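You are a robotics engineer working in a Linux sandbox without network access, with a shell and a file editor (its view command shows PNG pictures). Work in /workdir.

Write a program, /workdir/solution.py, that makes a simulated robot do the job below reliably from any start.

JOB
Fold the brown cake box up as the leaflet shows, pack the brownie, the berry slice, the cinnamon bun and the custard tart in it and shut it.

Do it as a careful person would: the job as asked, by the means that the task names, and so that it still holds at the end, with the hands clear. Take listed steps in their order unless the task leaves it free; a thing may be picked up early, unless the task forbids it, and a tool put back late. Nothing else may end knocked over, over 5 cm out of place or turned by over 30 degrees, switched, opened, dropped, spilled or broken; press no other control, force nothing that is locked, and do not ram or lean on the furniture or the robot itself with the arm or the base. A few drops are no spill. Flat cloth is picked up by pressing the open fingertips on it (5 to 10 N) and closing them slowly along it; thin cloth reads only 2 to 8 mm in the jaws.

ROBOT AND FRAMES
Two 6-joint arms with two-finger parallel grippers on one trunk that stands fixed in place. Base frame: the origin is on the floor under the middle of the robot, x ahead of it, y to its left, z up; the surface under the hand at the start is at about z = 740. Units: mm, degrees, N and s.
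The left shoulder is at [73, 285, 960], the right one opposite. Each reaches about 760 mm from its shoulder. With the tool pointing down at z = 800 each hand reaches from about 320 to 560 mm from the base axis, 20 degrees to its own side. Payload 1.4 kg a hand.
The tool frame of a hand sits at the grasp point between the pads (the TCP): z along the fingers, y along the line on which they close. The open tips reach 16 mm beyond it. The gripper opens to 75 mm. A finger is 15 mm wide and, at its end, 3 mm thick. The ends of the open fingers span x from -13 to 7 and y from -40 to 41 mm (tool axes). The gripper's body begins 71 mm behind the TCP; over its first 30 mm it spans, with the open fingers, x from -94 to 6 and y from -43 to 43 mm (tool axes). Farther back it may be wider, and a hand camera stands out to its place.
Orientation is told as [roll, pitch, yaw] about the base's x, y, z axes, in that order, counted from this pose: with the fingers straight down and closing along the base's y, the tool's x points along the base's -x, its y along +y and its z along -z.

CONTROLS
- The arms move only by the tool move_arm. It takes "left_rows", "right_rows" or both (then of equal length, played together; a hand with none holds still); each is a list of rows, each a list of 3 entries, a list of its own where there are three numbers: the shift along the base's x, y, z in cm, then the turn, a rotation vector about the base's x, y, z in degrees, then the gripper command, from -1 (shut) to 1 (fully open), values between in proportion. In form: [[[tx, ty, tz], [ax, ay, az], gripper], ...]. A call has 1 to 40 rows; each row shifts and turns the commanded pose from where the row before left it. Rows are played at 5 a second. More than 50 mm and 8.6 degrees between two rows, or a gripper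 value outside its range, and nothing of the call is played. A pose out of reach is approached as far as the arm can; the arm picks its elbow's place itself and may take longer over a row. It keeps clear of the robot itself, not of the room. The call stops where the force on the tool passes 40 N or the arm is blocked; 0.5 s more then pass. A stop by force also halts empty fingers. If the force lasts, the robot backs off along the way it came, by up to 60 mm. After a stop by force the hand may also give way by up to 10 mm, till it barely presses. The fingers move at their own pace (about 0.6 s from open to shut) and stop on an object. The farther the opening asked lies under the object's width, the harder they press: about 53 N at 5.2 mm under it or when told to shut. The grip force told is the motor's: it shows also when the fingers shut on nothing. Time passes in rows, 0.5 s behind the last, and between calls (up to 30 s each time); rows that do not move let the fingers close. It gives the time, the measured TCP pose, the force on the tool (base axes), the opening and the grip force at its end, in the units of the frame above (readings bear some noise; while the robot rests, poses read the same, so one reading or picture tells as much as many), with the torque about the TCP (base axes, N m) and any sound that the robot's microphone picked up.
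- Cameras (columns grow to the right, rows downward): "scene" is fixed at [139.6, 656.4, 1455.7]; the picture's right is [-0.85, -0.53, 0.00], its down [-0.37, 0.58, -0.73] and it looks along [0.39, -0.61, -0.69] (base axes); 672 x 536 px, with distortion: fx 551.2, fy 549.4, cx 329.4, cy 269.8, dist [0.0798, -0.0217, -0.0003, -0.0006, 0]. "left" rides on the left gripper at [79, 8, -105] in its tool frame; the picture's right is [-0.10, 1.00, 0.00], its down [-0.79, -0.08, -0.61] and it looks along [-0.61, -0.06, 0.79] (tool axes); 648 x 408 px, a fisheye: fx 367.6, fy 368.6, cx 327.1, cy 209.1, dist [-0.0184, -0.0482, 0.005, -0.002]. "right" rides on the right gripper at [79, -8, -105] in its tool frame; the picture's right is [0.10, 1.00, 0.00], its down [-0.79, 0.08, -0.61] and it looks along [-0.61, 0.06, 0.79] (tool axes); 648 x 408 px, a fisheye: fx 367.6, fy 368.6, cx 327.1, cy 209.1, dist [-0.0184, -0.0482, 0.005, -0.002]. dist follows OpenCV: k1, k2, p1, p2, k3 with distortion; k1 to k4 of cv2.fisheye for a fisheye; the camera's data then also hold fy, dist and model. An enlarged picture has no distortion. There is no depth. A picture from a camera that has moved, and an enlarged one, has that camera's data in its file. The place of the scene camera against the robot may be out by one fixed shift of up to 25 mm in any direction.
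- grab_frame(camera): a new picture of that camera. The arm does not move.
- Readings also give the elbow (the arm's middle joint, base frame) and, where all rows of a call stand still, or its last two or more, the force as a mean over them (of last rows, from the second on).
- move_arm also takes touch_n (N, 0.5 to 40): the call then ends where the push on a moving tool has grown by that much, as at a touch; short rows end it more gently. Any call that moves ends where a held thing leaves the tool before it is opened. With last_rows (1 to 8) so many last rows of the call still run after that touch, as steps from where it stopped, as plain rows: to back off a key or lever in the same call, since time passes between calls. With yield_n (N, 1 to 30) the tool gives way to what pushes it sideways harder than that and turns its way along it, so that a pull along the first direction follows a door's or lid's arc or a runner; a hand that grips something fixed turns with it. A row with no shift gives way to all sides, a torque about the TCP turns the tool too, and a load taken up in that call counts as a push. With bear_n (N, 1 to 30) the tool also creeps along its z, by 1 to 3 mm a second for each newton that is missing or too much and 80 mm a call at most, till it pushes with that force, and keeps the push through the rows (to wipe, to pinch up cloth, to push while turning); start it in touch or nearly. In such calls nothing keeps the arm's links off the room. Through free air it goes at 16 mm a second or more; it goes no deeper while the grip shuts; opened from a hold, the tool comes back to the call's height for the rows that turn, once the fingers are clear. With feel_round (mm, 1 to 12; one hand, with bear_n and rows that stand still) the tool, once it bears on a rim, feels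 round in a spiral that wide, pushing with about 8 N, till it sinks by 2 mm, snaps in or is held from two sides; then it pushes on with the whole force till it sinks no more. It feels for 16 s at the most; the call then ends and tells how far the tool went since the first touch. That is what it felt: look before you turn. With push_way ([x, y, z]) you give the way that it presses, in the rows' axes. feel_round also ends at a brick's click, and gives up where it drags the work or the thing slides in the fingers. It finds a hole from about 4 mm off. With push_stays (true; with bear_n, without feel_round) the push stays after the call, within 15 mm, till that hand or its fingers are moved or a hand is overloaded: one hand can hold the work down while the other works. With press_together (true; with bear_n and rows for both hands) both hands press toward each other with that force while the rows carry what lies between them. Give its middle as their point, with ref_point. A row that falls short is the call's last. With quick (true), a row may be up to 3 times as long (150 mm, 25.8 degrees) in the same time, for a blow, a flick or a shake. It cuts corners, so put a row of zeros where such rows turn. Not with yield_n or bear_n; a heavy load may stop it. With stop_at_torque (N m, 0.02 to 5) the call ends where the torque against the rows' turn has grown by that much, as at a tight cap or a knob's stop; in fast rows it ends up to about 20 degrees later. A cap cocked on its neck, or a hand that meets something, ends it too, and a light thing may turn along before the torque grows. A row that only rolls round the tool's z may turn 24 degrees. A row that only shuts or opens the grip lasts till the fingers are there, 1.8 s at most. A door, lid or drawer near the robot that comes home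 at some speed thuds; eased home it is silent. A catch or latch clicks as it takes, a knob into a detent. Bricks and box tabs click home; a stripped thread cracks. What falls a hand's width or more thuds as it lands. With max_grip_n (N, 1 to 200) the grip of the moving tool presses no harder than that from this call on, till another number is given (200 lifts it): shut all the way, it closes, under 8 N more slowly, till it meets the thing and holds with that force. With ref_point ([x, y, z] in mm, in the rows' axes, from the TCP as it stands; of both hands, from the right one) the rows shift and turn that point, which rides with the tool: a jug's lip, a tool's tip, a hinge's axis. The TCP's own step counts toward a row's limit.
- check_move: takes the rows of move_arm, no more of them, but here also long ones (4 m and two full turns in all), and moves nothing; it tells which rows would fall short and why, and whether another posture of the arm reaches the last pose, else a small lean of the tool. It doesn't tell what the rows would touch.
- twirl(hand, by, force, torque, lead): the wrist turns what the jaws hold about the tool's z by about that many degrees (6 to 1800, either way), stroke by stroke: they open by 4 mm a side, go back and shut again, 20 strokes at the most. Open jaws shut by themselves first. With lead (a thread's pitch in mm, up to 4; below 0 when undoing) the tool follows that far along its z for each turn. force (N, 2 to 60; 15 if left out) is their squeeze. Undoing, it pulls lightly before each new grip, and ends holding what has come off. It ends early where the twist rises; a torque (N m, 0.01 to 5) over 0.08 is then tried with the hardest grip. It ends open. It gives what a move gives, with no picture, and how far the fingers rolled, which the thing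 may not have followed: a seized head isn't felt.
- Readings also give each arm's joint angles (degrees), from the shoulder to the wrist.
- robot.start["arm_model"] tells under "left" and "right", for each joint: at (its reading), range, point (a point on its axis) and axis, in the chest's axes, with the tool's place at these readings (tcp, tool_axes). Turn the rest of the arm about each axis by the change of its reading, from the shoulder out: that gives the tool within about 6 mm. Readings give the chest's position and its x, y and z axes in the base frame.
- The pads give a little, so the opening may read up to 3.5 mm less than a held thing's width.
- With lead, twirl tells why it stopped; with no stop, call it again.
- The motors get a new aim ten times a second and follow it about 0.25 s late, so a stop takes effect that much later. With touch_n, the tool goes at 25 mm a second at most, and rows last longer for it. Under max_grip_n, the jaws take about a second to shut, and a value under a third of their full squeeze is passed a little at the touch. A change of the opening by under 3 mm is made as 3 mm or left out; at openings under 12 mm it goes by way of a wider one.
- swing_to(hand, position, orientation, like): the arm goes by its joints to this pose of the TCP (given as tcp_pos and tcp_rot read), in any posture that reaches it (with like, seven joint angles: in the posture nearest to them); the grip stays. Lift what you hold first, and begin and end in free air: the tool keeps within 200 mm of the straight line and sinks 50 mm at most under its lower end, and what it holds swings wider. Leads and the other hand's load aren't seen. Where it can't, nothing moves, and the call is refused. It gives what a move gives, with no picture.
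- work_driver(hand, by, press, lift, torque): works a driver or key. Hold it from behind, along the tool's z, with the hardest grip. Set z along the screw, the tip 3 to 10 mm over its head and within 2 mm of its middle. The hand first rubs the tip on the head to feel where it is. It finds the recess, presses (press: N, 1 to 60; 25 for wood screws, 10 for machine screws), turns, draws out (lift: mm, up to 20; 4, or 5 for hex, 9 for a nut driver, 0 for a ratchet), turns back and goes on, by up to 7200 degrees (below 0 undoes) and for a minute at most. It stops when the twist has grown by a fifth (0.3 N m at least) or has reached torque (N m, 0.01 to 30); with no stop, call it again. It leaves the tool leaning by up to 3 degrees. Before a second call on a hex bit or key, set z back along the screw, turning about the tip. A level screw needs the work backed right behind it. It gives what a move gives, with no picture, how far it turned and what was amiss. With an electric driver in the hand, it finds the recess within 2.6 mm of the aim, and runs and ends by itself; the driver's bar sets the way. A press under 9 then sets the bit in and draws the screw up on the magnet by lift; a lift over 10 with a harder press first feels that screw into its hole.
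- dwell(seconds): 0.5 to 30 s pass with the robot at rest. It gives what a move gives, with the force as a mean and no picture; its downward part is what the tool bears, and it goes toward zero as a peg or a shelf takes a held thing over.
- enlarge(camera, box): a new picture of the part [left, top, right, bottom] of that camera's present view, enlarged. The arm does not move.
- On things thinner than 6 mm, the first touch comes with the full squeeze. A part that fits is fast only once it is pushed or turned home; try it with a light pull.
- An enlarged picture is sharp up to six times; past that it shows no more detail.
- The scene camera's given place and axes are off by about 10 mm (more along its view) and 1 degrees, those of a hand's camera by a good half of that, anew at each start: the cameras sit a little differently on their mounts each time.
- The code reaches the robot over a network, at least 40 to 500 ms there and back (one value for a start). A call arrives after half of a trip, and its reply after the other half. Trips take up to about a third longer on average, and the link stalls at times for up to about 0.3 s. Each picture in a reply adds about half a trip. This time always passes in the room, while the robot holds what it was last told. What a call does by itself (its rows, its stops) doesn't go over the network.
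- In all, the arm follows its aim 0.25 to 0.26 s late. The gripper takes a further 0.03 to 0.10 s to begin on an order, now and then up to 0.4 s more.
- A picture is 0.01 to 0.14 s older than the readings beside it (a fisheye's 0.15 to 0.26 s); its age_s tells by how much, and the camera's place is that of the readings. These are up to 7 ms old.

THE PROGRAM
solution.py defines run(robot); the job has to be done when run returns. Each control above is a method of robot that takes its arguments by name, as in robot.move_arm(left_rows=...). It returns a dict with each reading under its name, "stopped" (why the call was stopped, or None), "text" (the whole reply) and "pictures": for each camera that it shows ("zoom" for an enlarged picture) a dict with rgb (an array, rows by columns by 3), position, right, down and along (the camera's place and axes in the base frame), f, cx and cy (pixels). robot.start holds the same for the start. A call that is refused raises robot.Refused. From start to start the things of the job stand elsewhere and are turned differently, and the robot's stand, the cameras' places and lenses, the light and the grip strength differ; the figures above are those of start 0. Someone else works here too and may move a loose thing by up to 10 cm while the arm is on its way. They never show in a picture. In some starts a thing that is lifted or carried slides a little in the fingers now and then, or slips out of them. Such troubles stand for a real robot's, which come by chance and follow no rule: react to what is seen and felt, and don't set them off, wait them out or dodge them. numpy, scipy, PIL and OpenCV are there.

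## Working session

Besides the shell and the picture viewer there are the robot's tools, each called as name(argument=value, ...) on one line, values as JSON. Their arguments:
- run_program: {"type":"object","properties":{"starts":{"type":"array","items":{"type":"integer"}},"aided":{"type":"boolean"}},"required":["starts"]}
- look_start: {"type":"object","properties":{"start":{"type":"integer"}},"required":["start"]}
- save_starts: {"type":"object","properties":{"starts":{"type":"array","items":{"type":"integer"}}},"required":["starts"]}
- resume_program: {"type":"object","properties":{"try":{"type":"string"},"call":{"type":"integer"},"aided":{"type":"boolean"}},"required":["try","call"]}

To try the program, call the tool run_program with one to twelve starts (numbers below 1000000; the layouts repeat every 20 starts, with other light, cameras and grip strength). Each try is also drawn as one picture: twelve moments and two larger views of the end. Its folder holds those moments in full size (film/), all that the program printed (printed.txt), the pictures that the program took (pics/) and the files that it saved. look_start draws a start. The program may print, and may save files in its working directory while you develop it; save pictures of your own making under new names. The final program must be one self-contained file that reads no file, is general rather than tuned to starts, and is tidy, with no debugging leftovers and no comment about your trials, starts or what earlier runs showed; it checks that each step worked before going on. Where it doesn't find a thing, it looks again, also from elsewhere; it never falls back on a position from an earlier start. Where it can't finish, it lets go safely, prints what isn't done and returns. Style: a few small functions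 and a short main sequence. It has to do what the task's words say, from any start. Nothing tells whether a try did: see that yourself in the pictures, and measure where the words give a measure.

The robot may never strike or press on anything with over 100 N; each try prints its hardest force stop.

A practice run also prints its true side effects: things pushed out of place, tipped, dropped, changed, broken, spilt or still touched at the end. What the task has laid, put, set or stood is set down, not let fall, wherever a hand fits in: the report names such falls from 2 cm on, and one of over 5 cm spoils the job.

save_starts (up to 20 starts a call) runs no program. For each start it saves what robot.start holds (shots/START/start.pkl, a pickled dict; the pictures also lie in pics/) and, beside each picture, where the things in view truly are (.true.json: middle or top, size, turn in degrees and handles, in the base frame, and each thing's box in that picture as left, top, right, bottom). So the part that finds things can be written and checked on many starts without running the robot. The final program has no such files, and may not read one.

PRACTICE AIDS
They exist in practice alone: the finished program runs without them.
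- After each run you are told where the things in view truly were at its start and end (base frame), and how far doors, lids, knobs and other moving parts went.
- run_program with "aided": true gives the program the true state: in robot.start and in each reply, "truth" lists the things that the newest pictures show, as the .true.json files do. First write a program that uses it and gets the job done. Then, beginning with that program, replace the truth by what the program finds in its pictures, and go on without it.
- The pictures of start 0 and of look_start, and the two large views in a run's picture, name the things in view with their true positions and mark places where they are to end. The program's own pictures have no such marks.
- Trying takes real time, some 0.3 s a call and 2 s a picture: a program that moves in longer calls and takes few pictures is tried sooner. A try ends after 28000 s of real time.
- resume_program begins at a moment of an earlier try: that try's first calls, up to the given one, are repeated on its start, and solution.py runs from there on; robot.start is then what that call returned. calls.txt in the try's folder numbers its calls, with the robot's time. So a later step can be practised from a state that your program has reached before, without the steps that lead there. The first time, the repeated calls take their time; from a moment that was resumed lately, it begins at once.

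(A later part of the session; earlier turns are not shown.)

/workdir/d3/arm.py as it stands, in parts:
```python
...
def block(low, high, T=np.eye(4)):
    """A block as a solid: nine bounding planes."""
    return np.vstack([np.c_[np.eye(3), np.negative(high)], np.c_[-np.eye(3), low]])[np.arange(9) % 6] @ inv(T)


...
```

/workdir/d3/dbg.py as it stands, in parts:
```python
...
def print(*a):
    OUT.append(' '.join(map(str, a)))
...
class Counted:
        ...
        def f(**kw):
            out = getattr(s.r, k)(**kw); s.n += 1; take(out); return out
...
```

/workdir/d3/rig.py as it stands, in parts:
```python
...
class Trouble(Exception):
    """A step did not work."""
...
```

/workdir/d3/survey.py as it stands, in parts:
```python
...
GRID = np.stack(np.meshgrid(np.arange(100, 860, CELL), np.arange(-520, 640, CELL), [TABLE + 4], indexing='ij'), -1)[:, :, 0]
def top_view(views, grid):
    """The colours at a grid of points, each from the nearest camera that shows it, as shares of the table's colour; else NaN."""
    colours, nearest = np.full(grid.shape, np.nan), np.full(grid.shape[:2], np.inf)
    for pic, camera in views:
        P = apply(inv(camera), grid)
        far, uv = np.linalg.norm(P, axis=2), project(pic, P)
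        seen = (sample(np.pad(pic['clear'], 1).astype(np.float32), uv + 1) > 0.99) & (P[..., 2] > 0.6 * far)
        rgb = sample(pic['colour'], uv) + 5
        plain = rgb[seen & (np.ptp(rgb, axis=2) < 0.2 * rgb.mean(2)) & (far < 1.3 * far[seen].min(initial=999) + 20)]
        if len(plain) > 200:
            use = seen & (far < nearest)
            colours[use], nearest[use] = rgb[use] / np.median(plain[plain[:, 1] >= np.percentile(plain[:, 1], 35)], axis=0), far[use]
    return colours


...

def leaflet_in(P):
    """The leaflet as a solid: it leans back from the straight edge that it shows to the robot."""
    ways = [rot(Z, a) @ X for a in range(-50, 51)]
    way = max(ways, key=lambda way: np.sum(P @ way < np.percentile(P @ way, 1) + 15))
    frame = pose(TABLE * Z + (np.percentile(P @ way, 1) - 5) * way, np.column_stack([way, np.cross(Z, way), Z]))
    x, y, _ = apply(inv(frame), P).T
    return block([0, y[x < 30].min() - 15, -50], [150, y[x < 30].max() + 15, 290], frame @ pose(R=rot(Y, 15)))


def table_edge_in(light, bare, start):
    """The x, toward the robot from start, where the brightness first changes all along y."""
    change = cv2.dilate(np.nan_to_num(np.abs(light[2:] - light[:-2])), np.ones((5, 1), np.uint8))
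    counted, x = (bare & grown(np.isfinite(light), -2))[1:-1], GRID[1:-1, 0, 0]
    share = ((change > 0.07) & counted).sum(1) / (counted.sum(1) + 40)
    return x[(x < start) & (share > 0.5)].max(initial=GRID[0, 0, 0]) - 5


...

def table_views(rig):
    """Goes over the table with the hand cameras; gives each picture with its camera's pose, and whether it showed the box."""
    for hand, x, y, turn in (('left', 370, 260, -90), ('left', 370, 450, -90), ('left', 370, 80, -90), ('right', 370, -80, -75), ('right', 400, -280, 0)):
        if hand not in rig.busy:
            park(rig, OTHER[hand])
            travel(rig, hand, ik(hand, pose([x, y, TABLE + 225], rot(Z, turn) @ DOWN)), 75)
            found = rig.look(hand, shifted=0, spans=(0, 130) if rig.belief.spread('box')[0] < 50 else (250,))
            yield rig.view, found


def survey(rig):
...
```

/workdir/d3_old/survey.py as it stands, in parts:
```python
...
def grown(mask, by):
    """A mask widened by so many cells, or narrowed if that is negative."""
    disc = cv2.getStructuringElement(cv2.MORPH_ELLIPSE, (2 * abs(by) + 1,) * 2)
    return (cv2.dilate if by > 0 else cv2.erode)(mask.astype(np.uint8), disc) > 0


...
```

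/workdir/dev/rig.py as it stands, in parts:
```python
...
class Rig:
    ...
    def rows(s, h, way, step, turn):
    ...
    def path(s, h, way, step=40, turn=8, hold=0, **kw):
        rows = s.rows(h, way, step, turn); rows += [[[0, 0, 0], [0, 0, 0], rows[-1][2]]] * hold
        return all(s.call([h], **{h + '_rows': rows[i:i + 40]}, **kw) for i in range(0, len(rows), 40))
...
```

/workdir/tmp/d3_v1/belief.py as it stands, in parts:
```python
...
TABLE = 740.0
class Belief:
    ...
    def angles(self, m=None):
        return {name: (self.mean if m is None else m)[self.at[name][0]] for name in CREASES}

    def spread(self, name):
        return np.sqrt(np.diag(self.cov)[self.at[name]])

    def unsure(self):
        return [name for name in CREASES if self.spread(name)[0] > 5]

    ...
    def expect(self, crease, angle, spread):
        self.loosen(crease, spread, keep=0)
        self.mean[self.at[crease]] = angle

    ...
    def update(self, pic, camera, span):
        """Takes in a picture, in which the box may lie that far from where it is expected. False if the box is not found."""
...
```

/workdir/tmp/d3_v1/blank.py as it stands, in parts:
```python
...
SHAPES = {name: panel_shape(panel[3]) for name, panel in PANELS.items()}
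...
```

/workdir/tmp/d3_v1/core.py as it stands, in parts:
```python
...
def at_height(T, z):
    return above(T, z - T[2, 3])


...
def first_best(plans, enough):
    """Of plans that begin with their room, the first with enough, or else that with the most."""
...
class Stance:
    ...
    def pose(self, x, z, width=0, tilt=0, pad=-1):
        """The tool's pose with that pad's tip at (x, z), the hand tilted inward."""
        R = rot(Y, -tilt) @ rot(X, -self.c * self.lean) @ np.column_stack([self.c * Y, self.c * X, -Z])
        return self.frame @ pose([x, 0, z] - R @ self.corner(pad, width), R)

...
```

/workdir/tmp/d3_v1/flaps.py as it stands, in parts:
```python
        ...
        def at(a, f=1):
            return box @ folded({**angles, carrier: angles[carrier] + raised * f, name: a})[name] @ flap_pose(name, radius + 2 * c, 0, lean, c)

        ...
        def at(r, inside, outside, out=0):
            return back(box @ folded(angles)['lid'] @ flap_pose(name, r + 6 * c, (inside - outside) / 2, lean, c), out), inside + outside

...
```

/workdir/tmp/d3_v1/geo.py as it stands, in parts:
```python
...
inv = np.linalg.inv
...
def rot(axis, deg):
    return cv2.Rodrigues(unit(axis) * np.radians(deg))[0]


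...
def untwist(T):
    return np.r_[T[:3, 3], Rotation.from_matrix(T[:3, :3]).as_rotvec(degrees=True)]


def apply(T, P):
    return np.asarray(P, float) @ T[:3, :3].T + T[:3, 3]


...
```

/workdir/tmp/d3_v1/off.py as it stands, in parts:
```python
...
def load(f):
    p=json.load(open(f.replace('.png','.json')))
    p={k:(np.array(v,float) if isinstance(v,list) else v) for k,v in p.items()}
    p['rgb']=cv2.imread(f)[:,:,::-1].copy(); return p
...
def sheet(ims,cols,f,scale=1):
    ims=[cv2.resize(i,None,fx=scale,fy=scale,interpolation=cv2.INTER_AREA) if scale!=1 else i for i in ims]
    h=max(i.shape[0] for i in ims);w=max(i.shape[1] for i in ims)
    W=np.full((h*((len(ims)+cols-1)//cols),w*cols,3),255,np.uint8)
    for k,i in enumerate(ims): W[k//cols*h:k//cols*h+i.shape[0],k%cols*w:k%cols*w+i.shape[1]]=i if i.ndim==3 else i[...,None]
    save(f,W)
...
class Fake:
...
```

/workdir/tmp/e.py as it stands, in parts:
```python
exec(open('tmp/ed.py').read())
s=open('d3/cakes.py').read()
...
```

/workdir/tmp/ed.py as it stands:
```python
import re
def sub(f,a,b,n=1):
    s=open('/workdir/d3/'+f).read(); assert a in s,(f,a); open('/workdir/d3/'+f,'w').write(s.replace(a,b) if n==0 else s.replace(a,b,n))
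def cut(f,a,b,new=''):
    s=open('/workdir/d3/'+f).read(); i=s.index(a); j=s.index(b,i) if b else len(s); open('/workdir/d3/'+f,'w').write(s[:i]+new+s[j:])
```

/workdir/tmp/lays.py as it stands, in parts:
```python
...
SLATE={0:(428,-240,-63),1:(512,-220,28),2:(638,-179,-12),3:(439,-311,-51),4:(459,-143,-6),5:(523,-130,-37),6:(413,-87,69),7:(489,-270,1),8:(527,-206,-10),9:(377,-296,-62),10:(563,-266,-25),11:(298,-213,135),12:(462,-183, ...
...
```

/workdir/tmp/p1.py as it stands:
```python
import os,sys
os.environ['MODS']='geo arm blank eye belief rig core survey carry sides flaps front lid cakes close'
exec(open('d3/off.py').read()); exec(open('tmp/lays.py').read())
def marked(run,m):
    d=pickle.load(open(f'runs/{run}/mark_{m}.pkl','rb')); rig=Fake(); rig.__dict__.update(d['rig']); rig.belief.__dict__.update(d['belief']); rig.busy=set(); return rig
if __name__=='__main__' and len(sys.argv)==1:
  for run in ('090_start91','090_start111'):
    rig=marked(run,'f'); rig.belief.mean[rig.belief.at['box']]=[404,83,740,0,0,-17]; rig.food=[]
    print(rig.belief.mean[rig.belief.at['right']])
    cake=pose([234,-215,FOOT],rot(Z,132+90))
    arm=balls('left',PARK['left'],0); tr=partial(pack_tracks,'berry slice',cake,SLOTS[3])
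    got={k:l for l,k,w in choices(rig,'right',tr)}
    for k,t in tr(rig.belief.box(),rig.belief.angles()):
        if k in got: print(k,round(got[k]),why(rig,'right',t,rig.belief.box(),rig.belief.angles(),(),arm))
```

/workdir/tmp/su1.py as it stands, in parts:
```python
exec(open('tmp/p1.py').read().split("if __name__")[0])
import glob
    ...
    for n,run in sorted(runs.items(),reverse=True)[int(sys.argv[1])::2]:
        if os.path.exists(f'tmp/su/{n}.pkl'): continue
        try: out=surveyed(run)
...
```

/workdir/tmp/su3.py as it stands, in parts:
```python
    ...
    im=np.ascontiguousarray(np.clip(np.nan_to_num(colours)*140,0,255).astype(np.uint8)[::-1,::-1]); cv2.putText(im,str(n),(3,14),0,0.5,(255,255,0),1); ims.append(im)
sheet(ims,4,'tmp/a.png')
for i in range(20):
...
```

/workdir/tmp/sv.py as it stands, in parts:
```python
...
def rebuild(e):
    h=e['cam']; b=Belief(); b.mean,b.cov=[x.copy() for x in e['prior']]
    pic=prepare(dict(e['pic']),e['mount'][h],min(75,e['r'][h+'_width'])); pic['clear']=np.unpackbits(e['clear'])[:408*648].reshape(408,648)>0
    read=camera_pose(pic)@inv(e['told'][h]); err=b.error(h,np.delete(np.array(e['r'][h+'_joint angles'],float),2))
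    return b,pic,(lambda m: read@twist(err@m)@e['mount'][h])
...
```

```bash
cd /workdir && cp d3/survey.py tmp/survey_v6.py && python3 - <<'E'
s=open('d3/survey.py').read()
a=s.index('def leaflet_in'); b=s.index('def table_views')
new='''def best_frame(turns, *parts):
    """The score and the frame at which rectangles on the table, each given as (marks, least x, most x, half width), cover the best marks."""
    def fit(turn):
        x, y, _ = np.moveaxis((GRID[:161, :161] - GRID[80, 80]) @ rot(Z, turn), 2, 0)
        shapes = [(np.nan_to_num(1.0 * marks), (x > least) & (x < most) & (np.abs(y) < half)) for marks, least, most, half in parts]
        score = sum(cv2.filter2D(marks, -1, shape / shape.sum(), borderType=cv2.BORDER_CONSTANT) for marks, shape in shapes)
        return score.max(), at_height(pose(GRID.reshape(-1, 3)[score.argmax()], rot(Z, turn)), TABLE)

    return first_best(map(fit, turns), np.inf)


def table_edge_in(rise, bare, start):
    """The x, toward the robot from start, where the brightness first changes all along y."""
    change, counted, x = cv2.dilate(np.nan_to_num(np.abs(rise)), np.ones((5, 1), np.uint8)), bare & grown(np.isfinite(rise), -2), GRID[:, 0, 0]
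    share = ((change > 0.07) & counted).sum(1) / (counted.sum(1) + 40)
    return x[(x < start) & (share > 0.5)].max(initial=x[0]) - 7


def furnish(rig, views):
    """Finds the slate, dark under vivid cakes; the leaflet, which leans back from a bright edge; and the table's edge."""
    colours, box = top_view(views, GRID), rig.belief.box()
    local = np.dstack([apply(inv(box), GRID)[..., :2], np.ones(GRID.shape[:2] + (2,))])
    bare = np.all([(local @ planes.T).max(2) > 12 for planes, _, _ in SHAPES.values()], axis=0)
    light, vivid = np.log(colours.mean(2)), np.ptp(colours, axis=2) / colours.max(2) * bare
    dark = np.where(vivid > 0.3, 0, np.clip(-3 * light - 1, -1, 1)) * bare
    score, rig.slate = best_frame(range(0, 180, 6), (dark, -85, 85, 95), (4 * ((vivid > 0.6) & (colours[..., 0] > 0.8)), -75, 75, 85))
    if score < 0.3:
        raise Trouble('the slate is not found')
    rig.food = [block([-92, -100, 0], [92, 100, 9], rig.slate), block([-80, -88, 0], [80, 88, 35], rig.slate)]
    rise, bare = cv2.filter2D(light, -1, np.array([-0.5, -0.5, 0.5, 0.5])), bare & (np.abs(apply(inv(rig.slate), GRID)).max(2) > 110)
    edge = np.clip(10 * cv2.dilate(np.nan_to_num(rise), np.ones((3, 1), np.uint8)), 0, 1.3) - 0.3 * np.isfinite(rise)
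    found, leaflet = best_frame(range(-40, 41), (edge * bare * (vivid < 0.3) * (GRID[..., 0] > box[0, 3]), -3, 3, 210), (vivid > 0.3, 30, 150, 190))
    rig.leaflet = [block([-5, -225, -50], [150, 225, 290], leaflet @ pose(R=rot(Y, 15)))] * int(found > 0.4)
    rig.table_edge = table_edge_in(rise, bare, box[0, 3] - 40)
    return colours, score, found, leaflet  # DEBUG


'''
s=s[:a]+new+s[b:]
s=s.replace('''            colours[use], nearest[use] =''','''            colours[grown(use, 1)] = np.nan  # a seam is no edge
            colours[use], nearest[use] =''')
open('d3/survey.py','w').write(s)
l=open('tmp/lays.py').read(); o=open('tmp/survey_v6.py').read()
if 'def leaflet_in' not in l: open('tmp/lays.py','w').write(l+'\n'+o[o.index('def leaflet_in'):o.index('def table_edge_in')])
E
cat > tmp/su2.py <<'E'
exec(open('tmp/p1.py').read().split("if __name__")[0])
import glob
ims={}; rows={}
N=[int(a) for a in sys.argv[1:]] or sorted(int(os.path.basename(f)[:-4]) for f in glob.glob('tmp/su/*.pkl'))
for n in N:
    views,box=pickle.load(open(f'tmp/su/{n}.pkl','rb')); rig=Fake(); rig.belief.mean[rig.belief.at['box']]=untwist(box)
    for p,_ in views: p['colour']=p['colour'].astype(np.float32)
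    t0=time.time()
    try: colours,sc,found,leaf=furnish(rig,views)
    except Trouble as t: print(n,t); continue
    off=np.linalg.norm(rig.slate[:2,3]-SLATE[n%20][:2]); dy=(untwist(rig.slate)[5]-SLATE[n%20][2]+45)%90-45
    rows.setdefault(n%20,[]).append('%d: %.0f,%.0f°(%.1f) L%.0f,%.0f,%.0f(%.1f) e%.0f'%(n,off,dy,sc,*untwist(leaf)[[0,1,5]],found,rig.table_edge))
    im=np.clip(np.nan_to_num(colours)*140,0,255).astype(np.uint8)
    for T,lo,hi,c in ((rig.slate,(-85,-95),(85,95),(0,255,0)),(leaf,(0,-210),(60,210),(0,0,255)),(pose([rig.table_edge,0,0]),(-900,-900),(0,900),(255,0,0))):
        P=apply(inv(T),GRID)[...,:2]; m=((P>lo)&(P<hi)).all(2); im[m&~grown(m,-1)]=c
    im=np.ascontiguousarray(im[::-1,::-1]); cv2.putText(im,str(n),(3,14),0,0.5,(255,255,0),1); ims[n if sys.argv[1:] else n%20]=im
print(time.time()-t0)
for k in sorted(rows): print(' | '.join(rows[k]))
sheet([ims[k] for k in sorted(ims)],4,'tmp/a.png')
E
python3 tmp/su2.py 2>&1 | grep -v Warn
```

```text
1.648397445678711
100: 11,-3°(0.9) L622,212,-15(1.1) e189 | 120: 9,-3°(1.1) L622,209,-14(1.1) e189 | 300: 6,-3°(0.9) L622,209,-14(1.1) e189 | 320: 9,-3°(0.9) L619,209,-14(1.1) e189 | 340: 9,-3°(0.9) L622,212,-15(1.1) e189 | 360: 6,-3°(0.9) L622,212,-15(1.1) e189
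121: 6,2°(0.7) L637,212,10(1.2) e225 | 301: 6,2°(1.0) L637,212,10(1.2) e225 | 321: 6,2°(1.0) L634,209,9(1.2) e228 | 341: 3,2°(0.9) L637,206,9(1.2) e228 | 361: 6,2°(1.1) L637,206,8(1.2) e225
62: 13,-0°(0.5) L700,185,17(1.2) e276 | 122: 13,-0°(0.5) L700,185,17(1.1) e276 | 202: 9,-0°(0.6) L700,185,17(1.1) e276 | 302: 11,-0°(0.9) L700,182,17(1.2) e276 | 322: 17,-0°(0.6) L700,185,17(1.2) e276 | 342: 6,-0°(0.8) L700,185,17(1.1) e276 | 362: 11,-0°(0.9) L700,185,17(1.2) e276
63: 9,3°(0.9) L565,140,0(1.2) e93 | 123: 16,3°(1.0) L565,137,0(1.2) e126 | 303: 12,3°(1.0) L565,140,0(1.2) e126 | 323: 9,3°(1.0) L562,137,0(1.2) e126 | 343: 6,3°(0.9) L568,137,0(1.2) e126 | 363: 6,3°(1.1) L565,137,0(1.2) e126
124: 2,12°(0.9) L526,314,8(1.1) e135 | 304: 14,-0°(0.9) L529,305,8(1.1) e153 | 324: 14,-0°(0.9) L526,314,7(1.1) e189 | 344: 4,12°(0.9) L529,296,9(1.1) e141 | 364: 11,-0°(0.8) L526,314,8(1.1) e195
125: 12,7°(1.1) L658,245,0(1.3) e288 | 305: 9,1°(0.8) L658,254,0(1.2) e285 | 325: 16,1°(1.0) L655,251,0(1.3) e288 | 345: 15,1°(1.1) L658,254,0(1.3) e285 | 365: 16,-5°(0.9) L658,248,-1(1.3) e282
66: 9,-3°(0.9) L577,185,-2(1.3) e177 | 146: 9,-3°(1.0) L574,182,-3(1.3) e177 | 306: 9,-3°(1.0) L574,185,-2(1.2) e180 | 326: 9,-3°(0.9) L577,182,-2(1.3) e177 | 346: 9,-3°(0.9) L577,185,-2(1.3) e177 | 366: 9,-3°(1.0) L577,185,-2(1.2) e180
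87: 1,-1°(1.1) L649,206,-8(1.3) e228 | 147: 4,-1°(0.9) L649,203,-9(1.3) e231 | 307: 5,-1°(0.9) L646,209,-9(1.3) e228 | 327: 4,-1°(0.9) L652,209,-8(1.3) e231 | 347: 4,-1°(0.9) L649,203,-8(1.3) e231 | 367: 5,-1°(0.9) L649,212,-9(1.3) e228
128: 16,4°(0.8) L748,221,0(1.1) e276 | 308: 15,10°(0.9) L748,200,0(1.2) e279 | 328: 13,10°(1.1) L748,200,0(1.2) e285 | 348: 13,4°(1.0) L748,212,0(1.2) e282 | 368: 13,10°(1.0) L748,182,0(1.3) e282
129: 18,2°(0.8) L619,188,0(1.0) e129 | 309: 16,8°(0.6) L616,182,0(1.1) e168 | 329: 9,2°(0.7) L616,203,0(1.1) e126 | 349: 30,8°(0.9) L619,179,0(1.2) e168 | 369: 38,8°(0.9) L616,182,0(1.2) e126
110: 54,-5°(1.0) L664,122,9(1.2) e228 | 310: 51,-5°(0.8) L679,119,13(1.0) e240 | 330: 52,-5°(0.9) L667,116,9(1.2) e228 | 350: 48,-5°(1.1) L667,113,9(1.2) e231
71: 12,3°(0.9) L574,137,11(1.2) e141 | 91: 6,-3°(1.1) L574,137,11(1.2) e144 | 111: 3,-3°(0.9) L574,134,11(1.2) e141 | 131: 6,3°(0.9) L571,137,11(1.1) e141 | 311: 3,-3°(1.1) L574,134,11(1.2) e141 | 331: 6,-3°(1.2) L577,134,11(1.2) e144 | 351: 3,-3°(1.0) L574,131,11(1.2) e141
152: 3,1°(1.0) L679,296,9(1.3) e228 | 312: 5,1°(0.8) L682,299,10(1.2) e231 | 332: 7,1°(0.9) L679,299,9(1.3) e225 | 352: 3,1°(0.8) L682,287,10(1.2) e225
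73: 1,4°(1.1) L730,233,7(1.3) e282 | 113: 2,4°(0.9) L733,233,6(1.3) e282 | 153: 2,4°(1.0) L730,233,6(1.3) e282 | 313: 2,4°(1.1) L727,230,5(1.3) e279 | 333: 6,4°(1.0) L727,248,4(1.3) e282 | 353: 2,4°(1.1) L730,233,6(1.4) e288
134: 692,10°(0.5) L643,95,4(1.3) e237 | 314: 34,10°(0.6) L643,104,3(1.3) e240 | 334: 19,16°(0.7) L643,101,4(1.3) e240 | 354: 33,28°(0.5) L643,98,4(1.3) e240
75: 25,-6°(1.0) L613,224,-6(1.2) e222 | 115: 25,-6°(1.1) L613,227,-6(1.2) e222 | 315: 28,-6°(0.9) L613,224,-6(1.2) e222 | 335: 25,-6°(0.9) L613,227,-5(1.2) e222 | 355: 31,-6°(0.8) L613,227,-5(1.2) e222
76: 10,1°(0.8) L574,176,-11(1.2) e147 | 116: 11,1°(0.7) L574,173,-11(1.3) e144 | 316: 14,1°(0.9) L577,176,-11(1.2) e147 | 336: 13,7°(0.9) L577,176,-11(1.2) e147 | 356: 13,1°(0.8) L574,176,-11(1.2) e144
117: 33,-7°(0.8) L658,266,-11(1.4) e234 | 137: 29,-7°(0.9) L658,266,-11(1.3) e237 | 317: 29,-7°(0.8) L661,266,-12(1.4) e234 | 357: 29,-7°(0.8) L658,263,-11(1.4) e237
78: 42,4°(0.7) L607,251,-11(1.3) e186 | 318: 34,4°(0.6) L604,251,-11(1.3) e186 | 358: 40,4°(0.8) L607,251,-11(1.3) e186
139: 49,-2°(0.7) L667,164,6(1.2) e273 | 319: 28,-2°(1.1) L667,161,5(1.2) e273 | 359: 31,-2°(0.7) L664,164,5(1.2) e273
```

View /workdir/tmp/a.png

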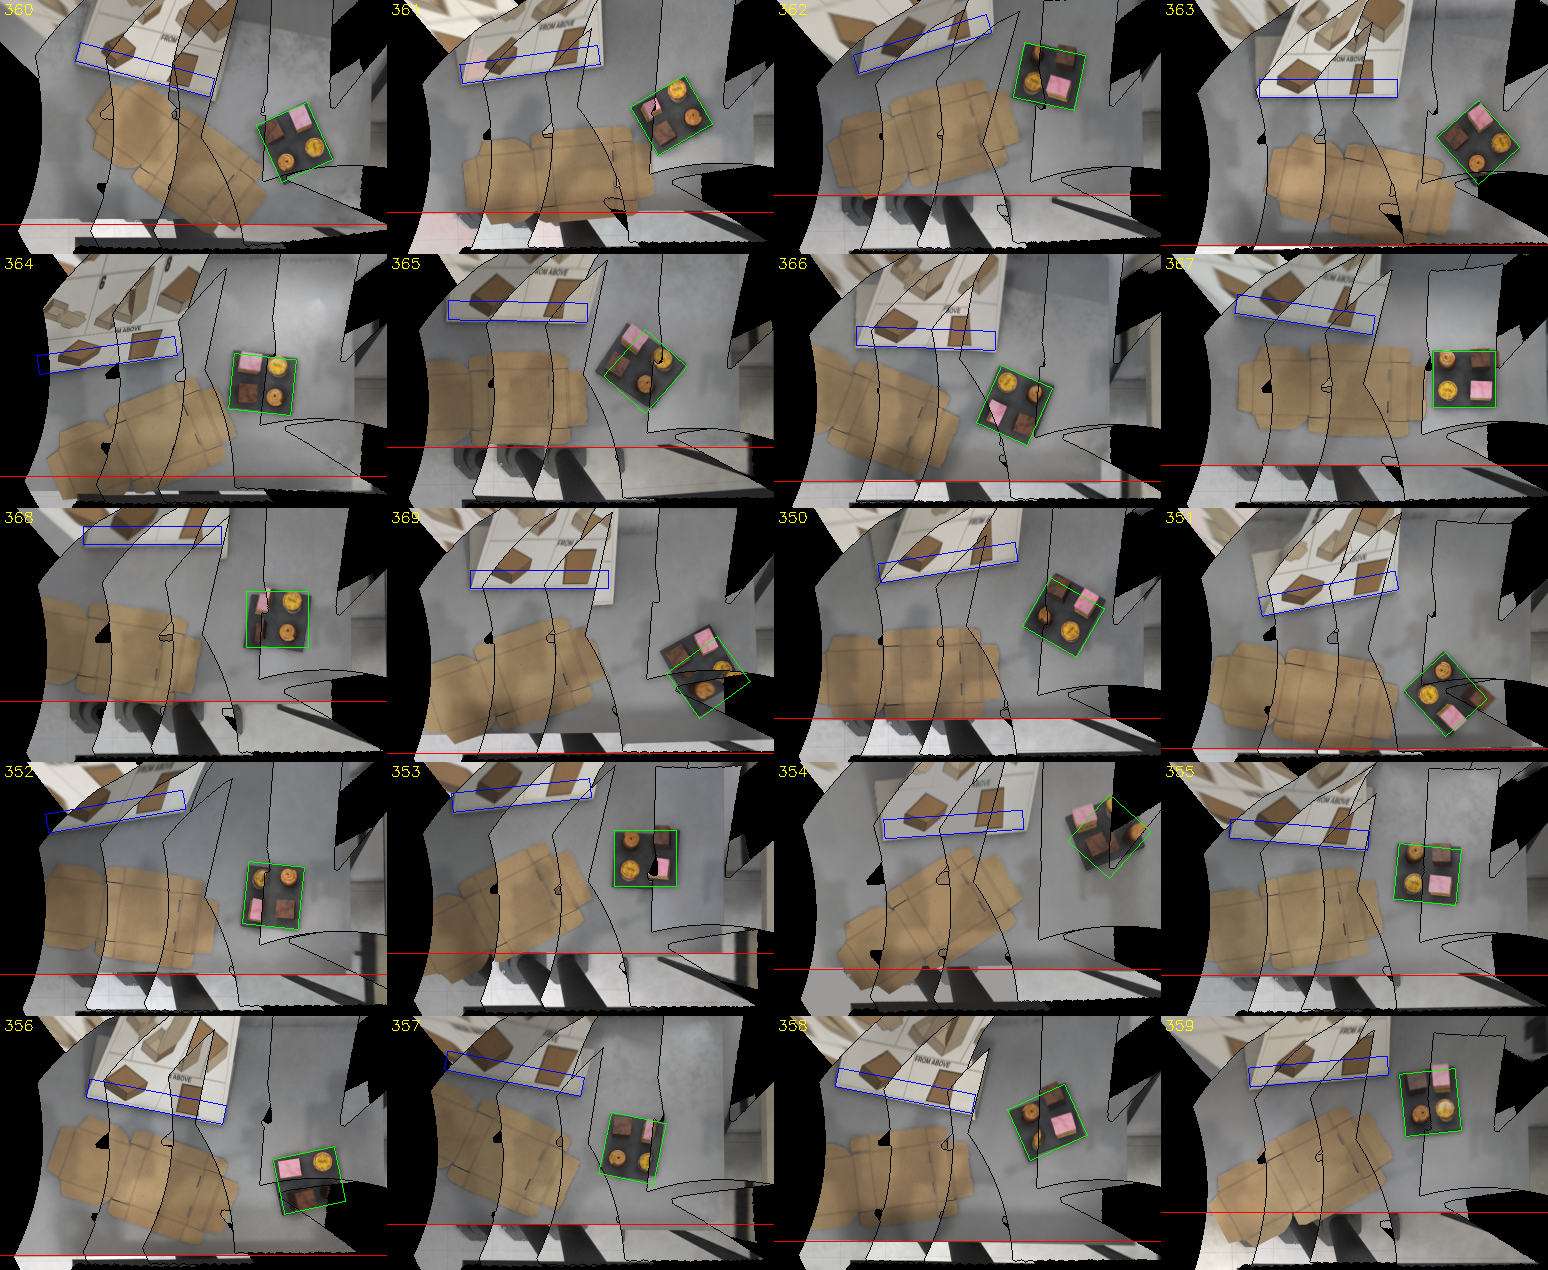

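```bash
cd /workdir && cat > tmp/su4.py <<'E'
exec(open('tmp/p1.py').read().split("if __name__")[0])
import glob
N=sorted(int(os.path.basename(f)[:-4]) for f in glob.glob('tmp/su/*.pkl')); res={}
for n in N[int(sys.argv[1])::2]:
    views,box=pickle.load(open(f'tmp/su/{n}.pkl','rb'))
    for p,_ in views: p['colour']=p['colour'].astype(np.float32)
    colours=top_view(views,GRID)
    local = np.dstack([apply(inv(box), GRID)[..., :2], np.ones(GRID.shape[:2] + (2,))])
    bare = np.all([(local @ planes.T).max(2) > 12 for planes, _, _ in SHAPES.values()], axis=0)
    light, vivid = np.log(colours.mean(2)), np.ptp(colours, axis=2) / colours.max(2) * bare
    dark = np.where(vivid > 0.3, 0, np.clip(-3 * light - 1, -1, 1)) * bare
    near=np.linalg.norm(GRID[...,:2]-SLATE[n%20][:2],axis=2)<150
    for key in ((0.6,0.8,4),(0.6,0.8,10),(0.55,0.9,10),(0.65,0.7,10)):
        cake=key[2]*((vivid>key[0])&(colours[...,0]>key[1]))
        a,T=best_frame(range(0,180,18),(dark,-85,85,95),(cake,-75,75,85))
        b,_=best_frame(range(0,180,18),(np.where(near,-1,dark),-85,85,95),(cake*~near,-75,75,85))
        res.setdefault(key,[]).append((round(a-b,2),n,round(a,2),round(b,2)))
for k,v in res.items(): print(k,[tuple(map(float,x)) for x in sorted(v)[:4]],'min true',min(x[2] for x in v),'max false',max(x[3] for x in v))
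E
export OMP_NUM_THREADS=1; (python3 tmp/su4.py 0 & python3 tmp/su4.py 1; wait) 2>&1 | grep -v Warn
```

```text
(0.6, 0.8, 4) [(0.1, 122.0, 0.53, 0.42), (0.1, 354.0, 0.54, 0.44), (0.21, 202.0, 0.63, 0.42), (0.27, 305.0, 0.77, 0.5)] min true 0.53 max false 0.57
(0.6, 0.8, 10) [(0.18, 122.0, 0.6, 0.42), (0.29, 202.0, 0.71, 0.42), (0.36, 354.0, 0.8, 0.44), (0.61, 305.0, 1.11, 0.5)] min true 0.6 max false 0.57
(0.55, 0.9, 10) [(0.31, 122.0, 0.73, 0.42), (0.45, 202.0, 0.87, 0.42), (0.53, 354.0, 0.97, 0.44), (0.87, 342.0, 1.22, 0.35)] min true 0.73 max false 0.57
(0.65, 0.7, 10) [(0.01, 354.0, 0.45, 0.44), (0.1, 122.0, 0.53, 0.42), (0.2, 202.0, 0.62, 0.42), (0.36, 305.0, 0.86, 0.5)] min true 0.45 max false 0.57
(0.6, 0.8, 4) [(0.0, 134.0, 0.46, 0.46), (0.1, 62.0, 0.53, 0.43), (0.12, 322.0, 0.56, 0.44), (0.14, 314.0, 0.57, 0.44)] min true 0.46 max false 0.48
(0.6, 0.8, 10) [(0.04, 134.0, 0.49, 0.46), (0.21, 62.0, 0.64, 0.43), (0.3, 314.0, 0.73, 0.44), (0.37, 322.0, 0.81, 0.44)] min true 0.49 max false 0.48
(0.55, 0.9, 10) [(0.13, 134.0, 0.58, 0.46), (0.32, 62.0, 0.75, 0.43), (0.54, 314.0, 0.97, 0.44), (0.56, 322.0, 0.99, 0.44)] min true 0.58 max false 0.48
(0.65, 0.7, 10) [(0.0, 134.0, 0.46, 0.46), (0.08, 314.0, 0.51, 0.44), (0.09, 62.0, 0.52, 0.43), (0.21, 334.0, 0.67, 0.46)] min true 0.46 max false 0.48
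```

```bash
cd /workdir && sed -i 's/for key in ((0.6,0.8,4).*/for key in ((0.5,1.0,10),(0.5,1.0,20),(0.5,0.9,20),(0.45,1.1,20),(0.53,0.9,20)):/' tmp/su4.py; export OMP_NUM_THREADS=1; (python3 tmp/su4.py 0 & python3 tmp/su4.py 1; wait) 2>&1 | grep -v Warn; python3 tmp/su2.py 134 122 62 314 2>&1 | grep -v Warn
```

```text
(0.5, 1.0, 10) [(0.39, 122.0, 0.81, 0.42), (0.48, 202.0, 0.89, 0.42), (0.54, 354.0, 0.98, 0.44), (0.8, 342.0, 1.15, 0.35)] min true 0.81 max false 0.57
(0.5, 1.0, 20) [(0.74, 122.0, 1.16, 0.42), (0.8, 202.0, 1.22, 0.42), (1.2, 354.0, 1.64, 0.44), (1.43, 342.0, 1.77, 0.35)] min true 1.16 max false 0.57
(0.5, 0.9, 20) [(0.87, 122.0, 1.29, 0.42), (1.11, 202.0, 1.53, 0.42), (1.28, 354.0, 1.72, 0.44), (1.74, 342.0, 2.09, 0.35)] min true 1.29 max false 0.57
(0.45, 1.1, 20) [(0.57, 122.0, 0.99, 0.42), (0.63, 202.0, 1.05, 0.42), (0.89, 342.0, 1.24, 0.35), (1.04, 354.0, 1.48, 0.44)] min true 0.99 max false 1.18
(0.53, 0.9, 20) [(0.68, 122.0, 1.11, 0.42), (0.91, 202.0, 1.33, 0.42), (1.23, 354.0, 1.67, 0.44), (1.65, 342.0, 2.0, 0.35)] min true 1.11 max false 0.57
(0.5, 1.0, 10) [(0.16, 134.0, 0.61, 0.46), (0.44, 62.0, 0.87, 0.43), (0.57, 314.0, 1.01, 0.44), (0.6, 322.0, 1.03, 0.44)] min true 0.61 max false 0.48
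(0.5, 1.0, 20) [(0.39, 134.0, 0.84, 0.46), (0.86, 62.0, 1.29, 0.43), (1.13, 314.0, 1.56, 0.44), (1.25, 322.0, 1.69, 0.44)] min true 0.84 max false 0.48
(0.5, 0.9, 20) [(0.44, 134.0, 0.9, 0.46), (1.04, 62.0, 1.47, 0.43), (1.21, 314.0, 1.65, 0.44), (1.47, 322.0, 1.91, 0.44)] min true 0.9 max false 0.48
(0.45, 1.1, 20) [(0.26, 134.0, 0.72, 0.46), (0.69, 334.0, 1.15, 0.46), (0.77, 62.0, 1.2, 0.43), (1.05, 318.0, 1.3, 0.25)] min true 0.72 max false 0.48
(0.53, 0.9, 20) [(0.37, 134.0, 0.83, 0.46), (0.78, 62.0, 1.2, 0.43), (1.1, 314.0, 1.53, 0.44), (1.3, 322.0, 1.73, 0.44)] min true 0.83 max false 0.48
1.365175485610962
122: 13,-0°(0.5) L700,185,17(1.1) e276 | 62: 13,-0°(0.5) L700,185,17(1.2) e276
134: 692,10°(0.5) L643,95,4(1.3) e237 | 314: 34,10°(0.6) L643,104,3(1.3) e240
```

View /workdir/tmp/a.png

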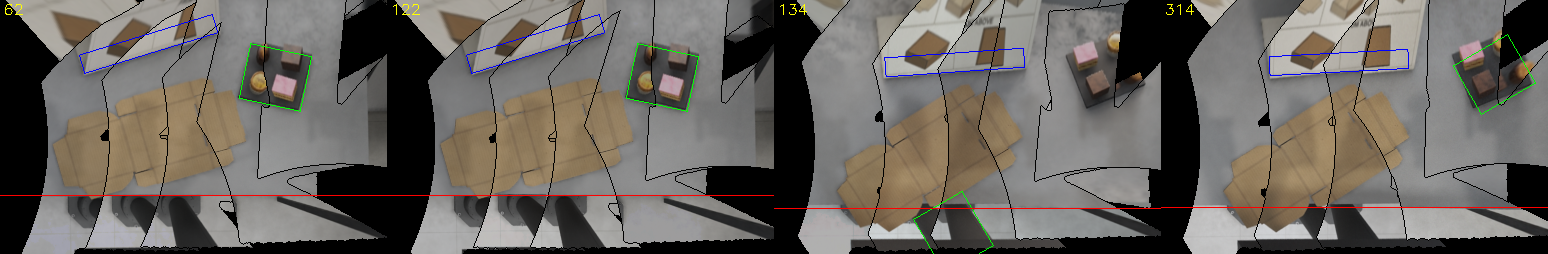

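```bash
cd /workdir && python3 - <<'E'
exec(open('tmp/ed.py').read())
sub('survey.py','''borderType=cv2.BORDER_CONSTANT) for marks''','''borderType=cv2.BORDER_CONSTANT).clip(max=1) for marks''')
sub('survey.py','''(4 * ((vivid > 0.6) & (colours[..., 0] > 0.8)), -75, 75, 85))
    if score < 0.3:''','''(25 * ((vivid > 0.5) & (colours[..., 0] > 0.9)), -75, 75, 85))
    if score < 0.65:''')
E
sed -i 's/for key in ((0.5,1.0,10).*/for key in ((0.5,0.9,25),(0.45,0.9,25),(0.55,0.9,25)):/' tmp/su4.py; export OMP_NUM_THREADS=1; (python3 tmp/su4.py 0 & python3 tmp/su4.py 1; wait) 2>&1 | grep -v Warn; python3 tmp/su2.py 2>&1 | grep -v Warn | sed 's/ L[^|]*//g'
```

```text
(0.5, 0.9, 25) [(0.95, 354.0, 1.39, 0.44), (0.97, 325.0, 1.54, 0.57), (1.04, 305.0, 1.55, 0.5), (1.05, 122.0, 1.47, 0.42)] min true 1.38 max false 0.57
(0.45, 0.9, 25) [(0.52, 75.0, 1.51, 0.99), (0.55, 340.0, 1.43, 0.88), (0.56, 113.0, 1.59, 1.03), (0.56, 120.0, 1.5, 0.94)] min true 1.38 max false 1.04
(0.55, 0.9, 25) [(0.7, 122.0, 1.13, 0.42), (0.9, 202.0, 1.32, 0.42), (0.95, 354.0, 1.39, 0.44), (0.97, 325.0, 1.54, 0.57)] min true 1.13 max false 0.57
(0.5, 0.9, 25) [(0.58, 134.0, 1.03, 0.46), (0.95, 322.0, 1.39, 0.44), (1.03, 62.0, 1.45, 0.43), (1.03, 334.0, 1.49, 0.46)] min true 1.03 max false 0.48
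(0.45, 0.9, 25) [(0.54, 76.0, 1.4, 0.86), (0.58, 302.0, 1.49, 0.91), (0.6, 121.0, 1.48, 0.88), (0.62, 123.0, 1.48, 0.87)] min true 1.13 max false 0.91
(0.55, 0.9, 25) [(0.43, 134.0, 0.88, 0.46), (0.77, 62.0, 1.2, 0.43), (0.95, 322.0, 1.39, 0.44), (1.03, 334.0, 1.49, 0.46)] min true 0.88 max false 0.48
1.3392000198364258
100: 11,-3°(1.4)| 120: 9,-3°(1.5)| 300: 6,-3°(1.4)| 320: 9,-3°(1.5)| 340: 9,-3°(1.5)| 360: 6,-3°(1.5)
121: 6,2°(1.5)| 301: 6,2°(1.6)| 321: 6,2°(1.6)| 341: 5,2°(1.5)| 361: 3,2°(1.6)
62: 13,-0°(1.5)| 122: 11,-0°(1.5)| 202: 9,-0°(1.6)| 302: 11,-0°(1.5)| 322: 17,-0°(1.4)| 342: 9,-0°(1.6)| 362: 11,-0°(1.6)
63: 9,3°(1.4)| 123: 15,-3°(1.5)| 303: 12,-3°(1.5)| 323: 9,3°(1.5)| 343: 9,3°(1.4)| 363: 9,-3°(1.5)
124: 8,6°(1.4)| 304: 11,-0°(1.5)| 324: 11,-0°(1.5)| 344: 3,12°(1.5)| 364: 11,-0°(1.5)
125: 11,1°(1.6)| 305: 9,1°(1.5)| 325: 13,1°(1.5)| 345: 15,1°(1.6)| 365: 12,1°(1.6)
66: 9,-3°(1.6)| 146: 9,-3°(1.6)| 306: 9,-3°(1.6)| 326: 9,-3°(1.6)| 346: 9,-3°(1.6)| 366: 9,-3°(1.6)
87: 2,-1°(1.5)| 147: 4,-1°(1.5)| 307: 5,-1°(1.5)| 327: 4,-1°(1.5)| 347: 4,-1°(1.5)| 367: 5,-1°(1.5)
128: 18,4°(1.5)| 308: 16,4°(1.5)| 328: 14,4°(1.6)| 348: 14,4°(1.5)| 368: 14,4°(1.5)
129: 7,2°(1.5)| 309: 9,2°(1.4)| 329: 9,2°(1.4)| 349: 11,2°(1.5)| 369: 15,2°(1.5)
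110: 54,-5°(1.6)| 310: 51,-5°(1.6)| 330: 52,-5°(1.5)| 350: 48,-5°(1.6)
71: 12,3°(1.5)| 91: 6,-3°(1.6)| 111: 3,-3°(1.5)| 131: 6,3°(1.5)| 311: 3,-3°(1.6)| 331: 6,-3°(1.6)| 351: 3,-3°(1.5)
152: 3,1°(1.6)| 312: 5,1°(1.6)| 332: 7,1°(1.6)| 352: 3,1°(1.6)
73: 5,4°(1.6)| 113: 5,4°(1.6)| 153: 5,4°(1.6)| 313: 5,4°(1.6)| 333: 9,4°(1.6)| 353: 8,4°(1.6)
134: 37,16°(1.0)| 314: 36,16°(1.5)| 334: 34,10°(1.5)| 354: 31,16°(1.4)
75: 28,-6°(1.5)| 115: 28,0°(1.6)| 315: 28,-6°(1.5)| 335: 28,0°(1.5)| 355: 31,-6°(1.5)
76: 10,1°(1.4)| 116: 11,1°(1.4)| 316: 14,1°(1.5)| 336: 13,1°(1.5)| 356: 13,1°(1.4)
117: 33,-7°(1.6)| 137: 29,-7°(1.6)| 317: 29,-7°(1.5)| 357: 29,-7°(1.6)
78: 42,4°(1.5)| 318: 34,4°(1.5)| 358: 40,4°(1.5)
139: 49,-2°(1.5)| 319: 28,-2°(1.6)| 359: 31,-2°(1.6)
```

```bash
cd /workdir && cat > tmp/wg1.py <<'E'
exec(open('tmp/sv.py').read().split("if __name__=='__main__':\n  for run")[0])
def between_marks(run,a,b):
    try: t0,t1=[pickle.load(open(f'{run}/mark_{m}.pkl','rb'))['last']['clock'] for m in (a,b)]
    except Exception: return
    for k,e in enumerate(pickle.load(open(run+'/log.pkl','rb'))):
        if 'pic' in e and t0<e['r']['clock']<=t1 and not e['span']: yield k,e
if __name__=='__main__':
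  for run in sorted(glob.glob('runs/0[789]*')+glob.glob('runs/1*'))[int(sys.argv[1])::2]:
    out=[];n=0
    for k,e in between_marks(run,'e','f'):
        b,pic,cam=rebuild(e); un=[c for c in b.unsure() if c[0]=='wing']
        if not un: continue
        name=un[0]; T=e['true'].get(name,{}).get('now',0); res=[]; bad=False; n+=1
        for prior in ((81,13),(97,7)):
            c=deepcopy(b); c.expect(name,*prior); ok=c.update(pic,cam,0); a,sp=c.angles()[name],c.spread(name)[0]
            res.append('!' if not ok else '?' if sp>5 else '%.0f'%a); bad|=(ok and sp<5 and a>87)!=(T>87)
        if bad: out.append('%d%s:%s/%.0f'%(k,'-+'[name[1]>0],','.join(res),T))
    if n: print(run[5:],n,*out,flush=True)
E
export OMP_NUM_THREADS=1; (timeout 560 python3 tmp/wg1.py 0 & timeout 560 python3 tmp/wg1.py 1; wait) 2>&1 | grep -v Warn | sort | tr '\n' ';'
```

```text
                                     ~~~~^^^^^^^^^^^^^^^^^^^^^;                                     ~~~~^^^^^^^^^^^^^^^^^^^^^;               ~~~~~~~~~~~~~^^^^^^^^^^^^^;               ~~~~~~~~~~~~~^^^^^^^^^^^^^;    for k,e in between_marks(run,'e','f'):;    for k,e in between_marks(run,'e','f'):;    for k,e in enumerate(pickle.load(open(run+'/log.pkl','rb'))):;    for k,e in enumerate(pickle.load(open(run+'/log.pkl','rb'))):;  File "/workdir/tmp/wg1.py", line 10, in <module>;  File "/workdir/tmp/wg1.py", line 10, in <module>;  File "/workdir/tmp/wg1.py", line 5, in between_marks;  File "/workdir/tmp/wg1.py", line 5, in between_marks;076_start25 9;FileNotFoundError: [Errno 2] No such file or directory: 'runs/083_start40/log.pkl';FileNotFoundError: [Errno 2] No such file or directory: 'runs/085_start42/log.pkl';Traceback (most recent call last):;Traceback (most recent call last):;
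```

```bash
cd /workdir && ls runs/*/log.pkl | wc -l; ls runs/*/log.pkl | cut -d/ -f2 | tr '\n' ' '; sed -i "s#sorted(glob.glob('runs/0\[789\]\*')+glob.glob('runs/1\*'))#sorted(map(os.path.dirname,glob.glob('runs/*/log.pkl')))#" tmp/wg1.py; export OMP_NUM_THREADS=1; (timeout 560 python3 tmp/wg1.py 0 & timeout 560 python3 tmp/wg1.py 1; wait) 2>&1 | grep -v Warn | sort | tr '\n' ';'
```

```text
154
012_start21 013_start23 013_start3 014_start23 015_start23 016_start23 017_start23 019_start21 020_start21 021_start21 022_start21 023_start30 024_start30 025_start30 026_start21 027_start30 029_start30 030_start30 031_start30 032_start30 033_start30 034_start30 035_start30 036_start30 037_start30 038_start30 039_start30 040_start30 041_start30 042_start30 043_start30 044_start30 045_start30 046_start30 047_start30 048_start30 049_start30 050_start30 051_start30 052_start30 053_start30 054_start30 055_start30 056_start30 057_start30 058_start30 059_start30 060_start30 061_start30 062_start30 063_start30 064_start30 065_start30 066_start30 067_start1 067_start13 067_start17 067_start3 067_start5 067_start7 068_start0 068_start11 068_start14 068_start2 069_start0 069_start14 069_start5 070_start0 070_start11 070_start17 070_start5 071_start21 071_start24 071_start27 071_start33 073_start23 074_start25 075_start25 076_start25 077_start25 079_start25 080_start25 081_start25 082_start25 084_start42 087_start62 087_start63 087_start66 087_start71 087_start73 087_start75 087_start76 087_start78 087_start87 087_start91 089_start202 089_start66 089_start71 089_start75 089_start91 090_start100 090_start110 090_start111 090_start115 090_start116 090_start66 090_start75 090_start76 090_start78 090_start91 091_start120 091_start121 091_start122 091_start123 091_start124 091_start125 091_start128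 091_start129 091_start131 091_start134 091_start137 091_start139 092_start120 092_start122 092_start128 092_start134 092_start137 092_start139 092_start146 092_start147 092_start152 092_start153 093_start120 096_start318 097_start111 097_start113 097_start117 097_start318 102_start329 102_start330 102_start331 102_start332 102_start333 102_start334 102_start335 102_start336 103_start336 104_start336 115_start342 115_start348 115_start352 115_start357 118_start360 118_start366                                                      ~^^^^^^^^;                                                     ~^^^^^^^^;               ~~~~~~~~~~~~~^^^^^^^^^^^^^;               ~~~~~~~~~~~~~^^^^^^^^^^^^^;    for k,e in between_marks(run,'e','f'):;    for k,e in between_marks(run,'e','f'):;    if 'pic' in e and t0<e['r']['clock']<=t1 and not e['span']: yield k,e;    if 'pic' in e and t0<e['r']['clock']<=t1 and not e['span']: yield k,e;  File "/workdir/tmp/wg1.py", line 10, in <module>;  File "/workdir/tmp/wg1.py", line 10, in <module>;  File "/workdir/tmp/wg1.py", line 6, in between_marks;  File "/workdir/tmp/wg1.py", line 6, in between_marks;KeyError: 'span';KeyError: 'span';Traceback (most recent call last):;Traceback (most recent call last):;
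```

```bash
cd /workdir && sed -i "s#glob.glob('runs/\*/log.pkl')#[f for f in glob.glob('runs/*/log.pkl') if f>'runs/084']#" tmp/wg1.py; export OMP_NUM_THREADS=1; (timeout 560 python3 tmp/wg1.py 0 & timeout 560 python3 tmp/wg1.py 1; wait) 2>&1 | grep -v Warn | sort | sed 's/_start/_/' | tr '\n' ';'
```

```text
087_62 6;087_63 4;087_73 4 377+:63,93/69;087_87 4;090_110 4;090_111 4;090_115 5;090_116 4;090_66 5;090_75 4;090_76 4;090_78 4 479+:64,89/69;090_91 6 445-:?,?/98;091_120 4;091_121 4 406+:63,89/70;091_122 4;091_123 4;091_124 4;091_125 4;091_128 4 437+:69,87/69;091_129 4 457+:77,96/96;091_131 4;091_134 4;091_139 4;092_120 4 445+:67,101/68;092_122 4 435+:66,87/69;092_128 6 445-:72,99/72;092_134 4;092_137 4;092_139 4;092_146 4;092_152 5;102_331 4;
```

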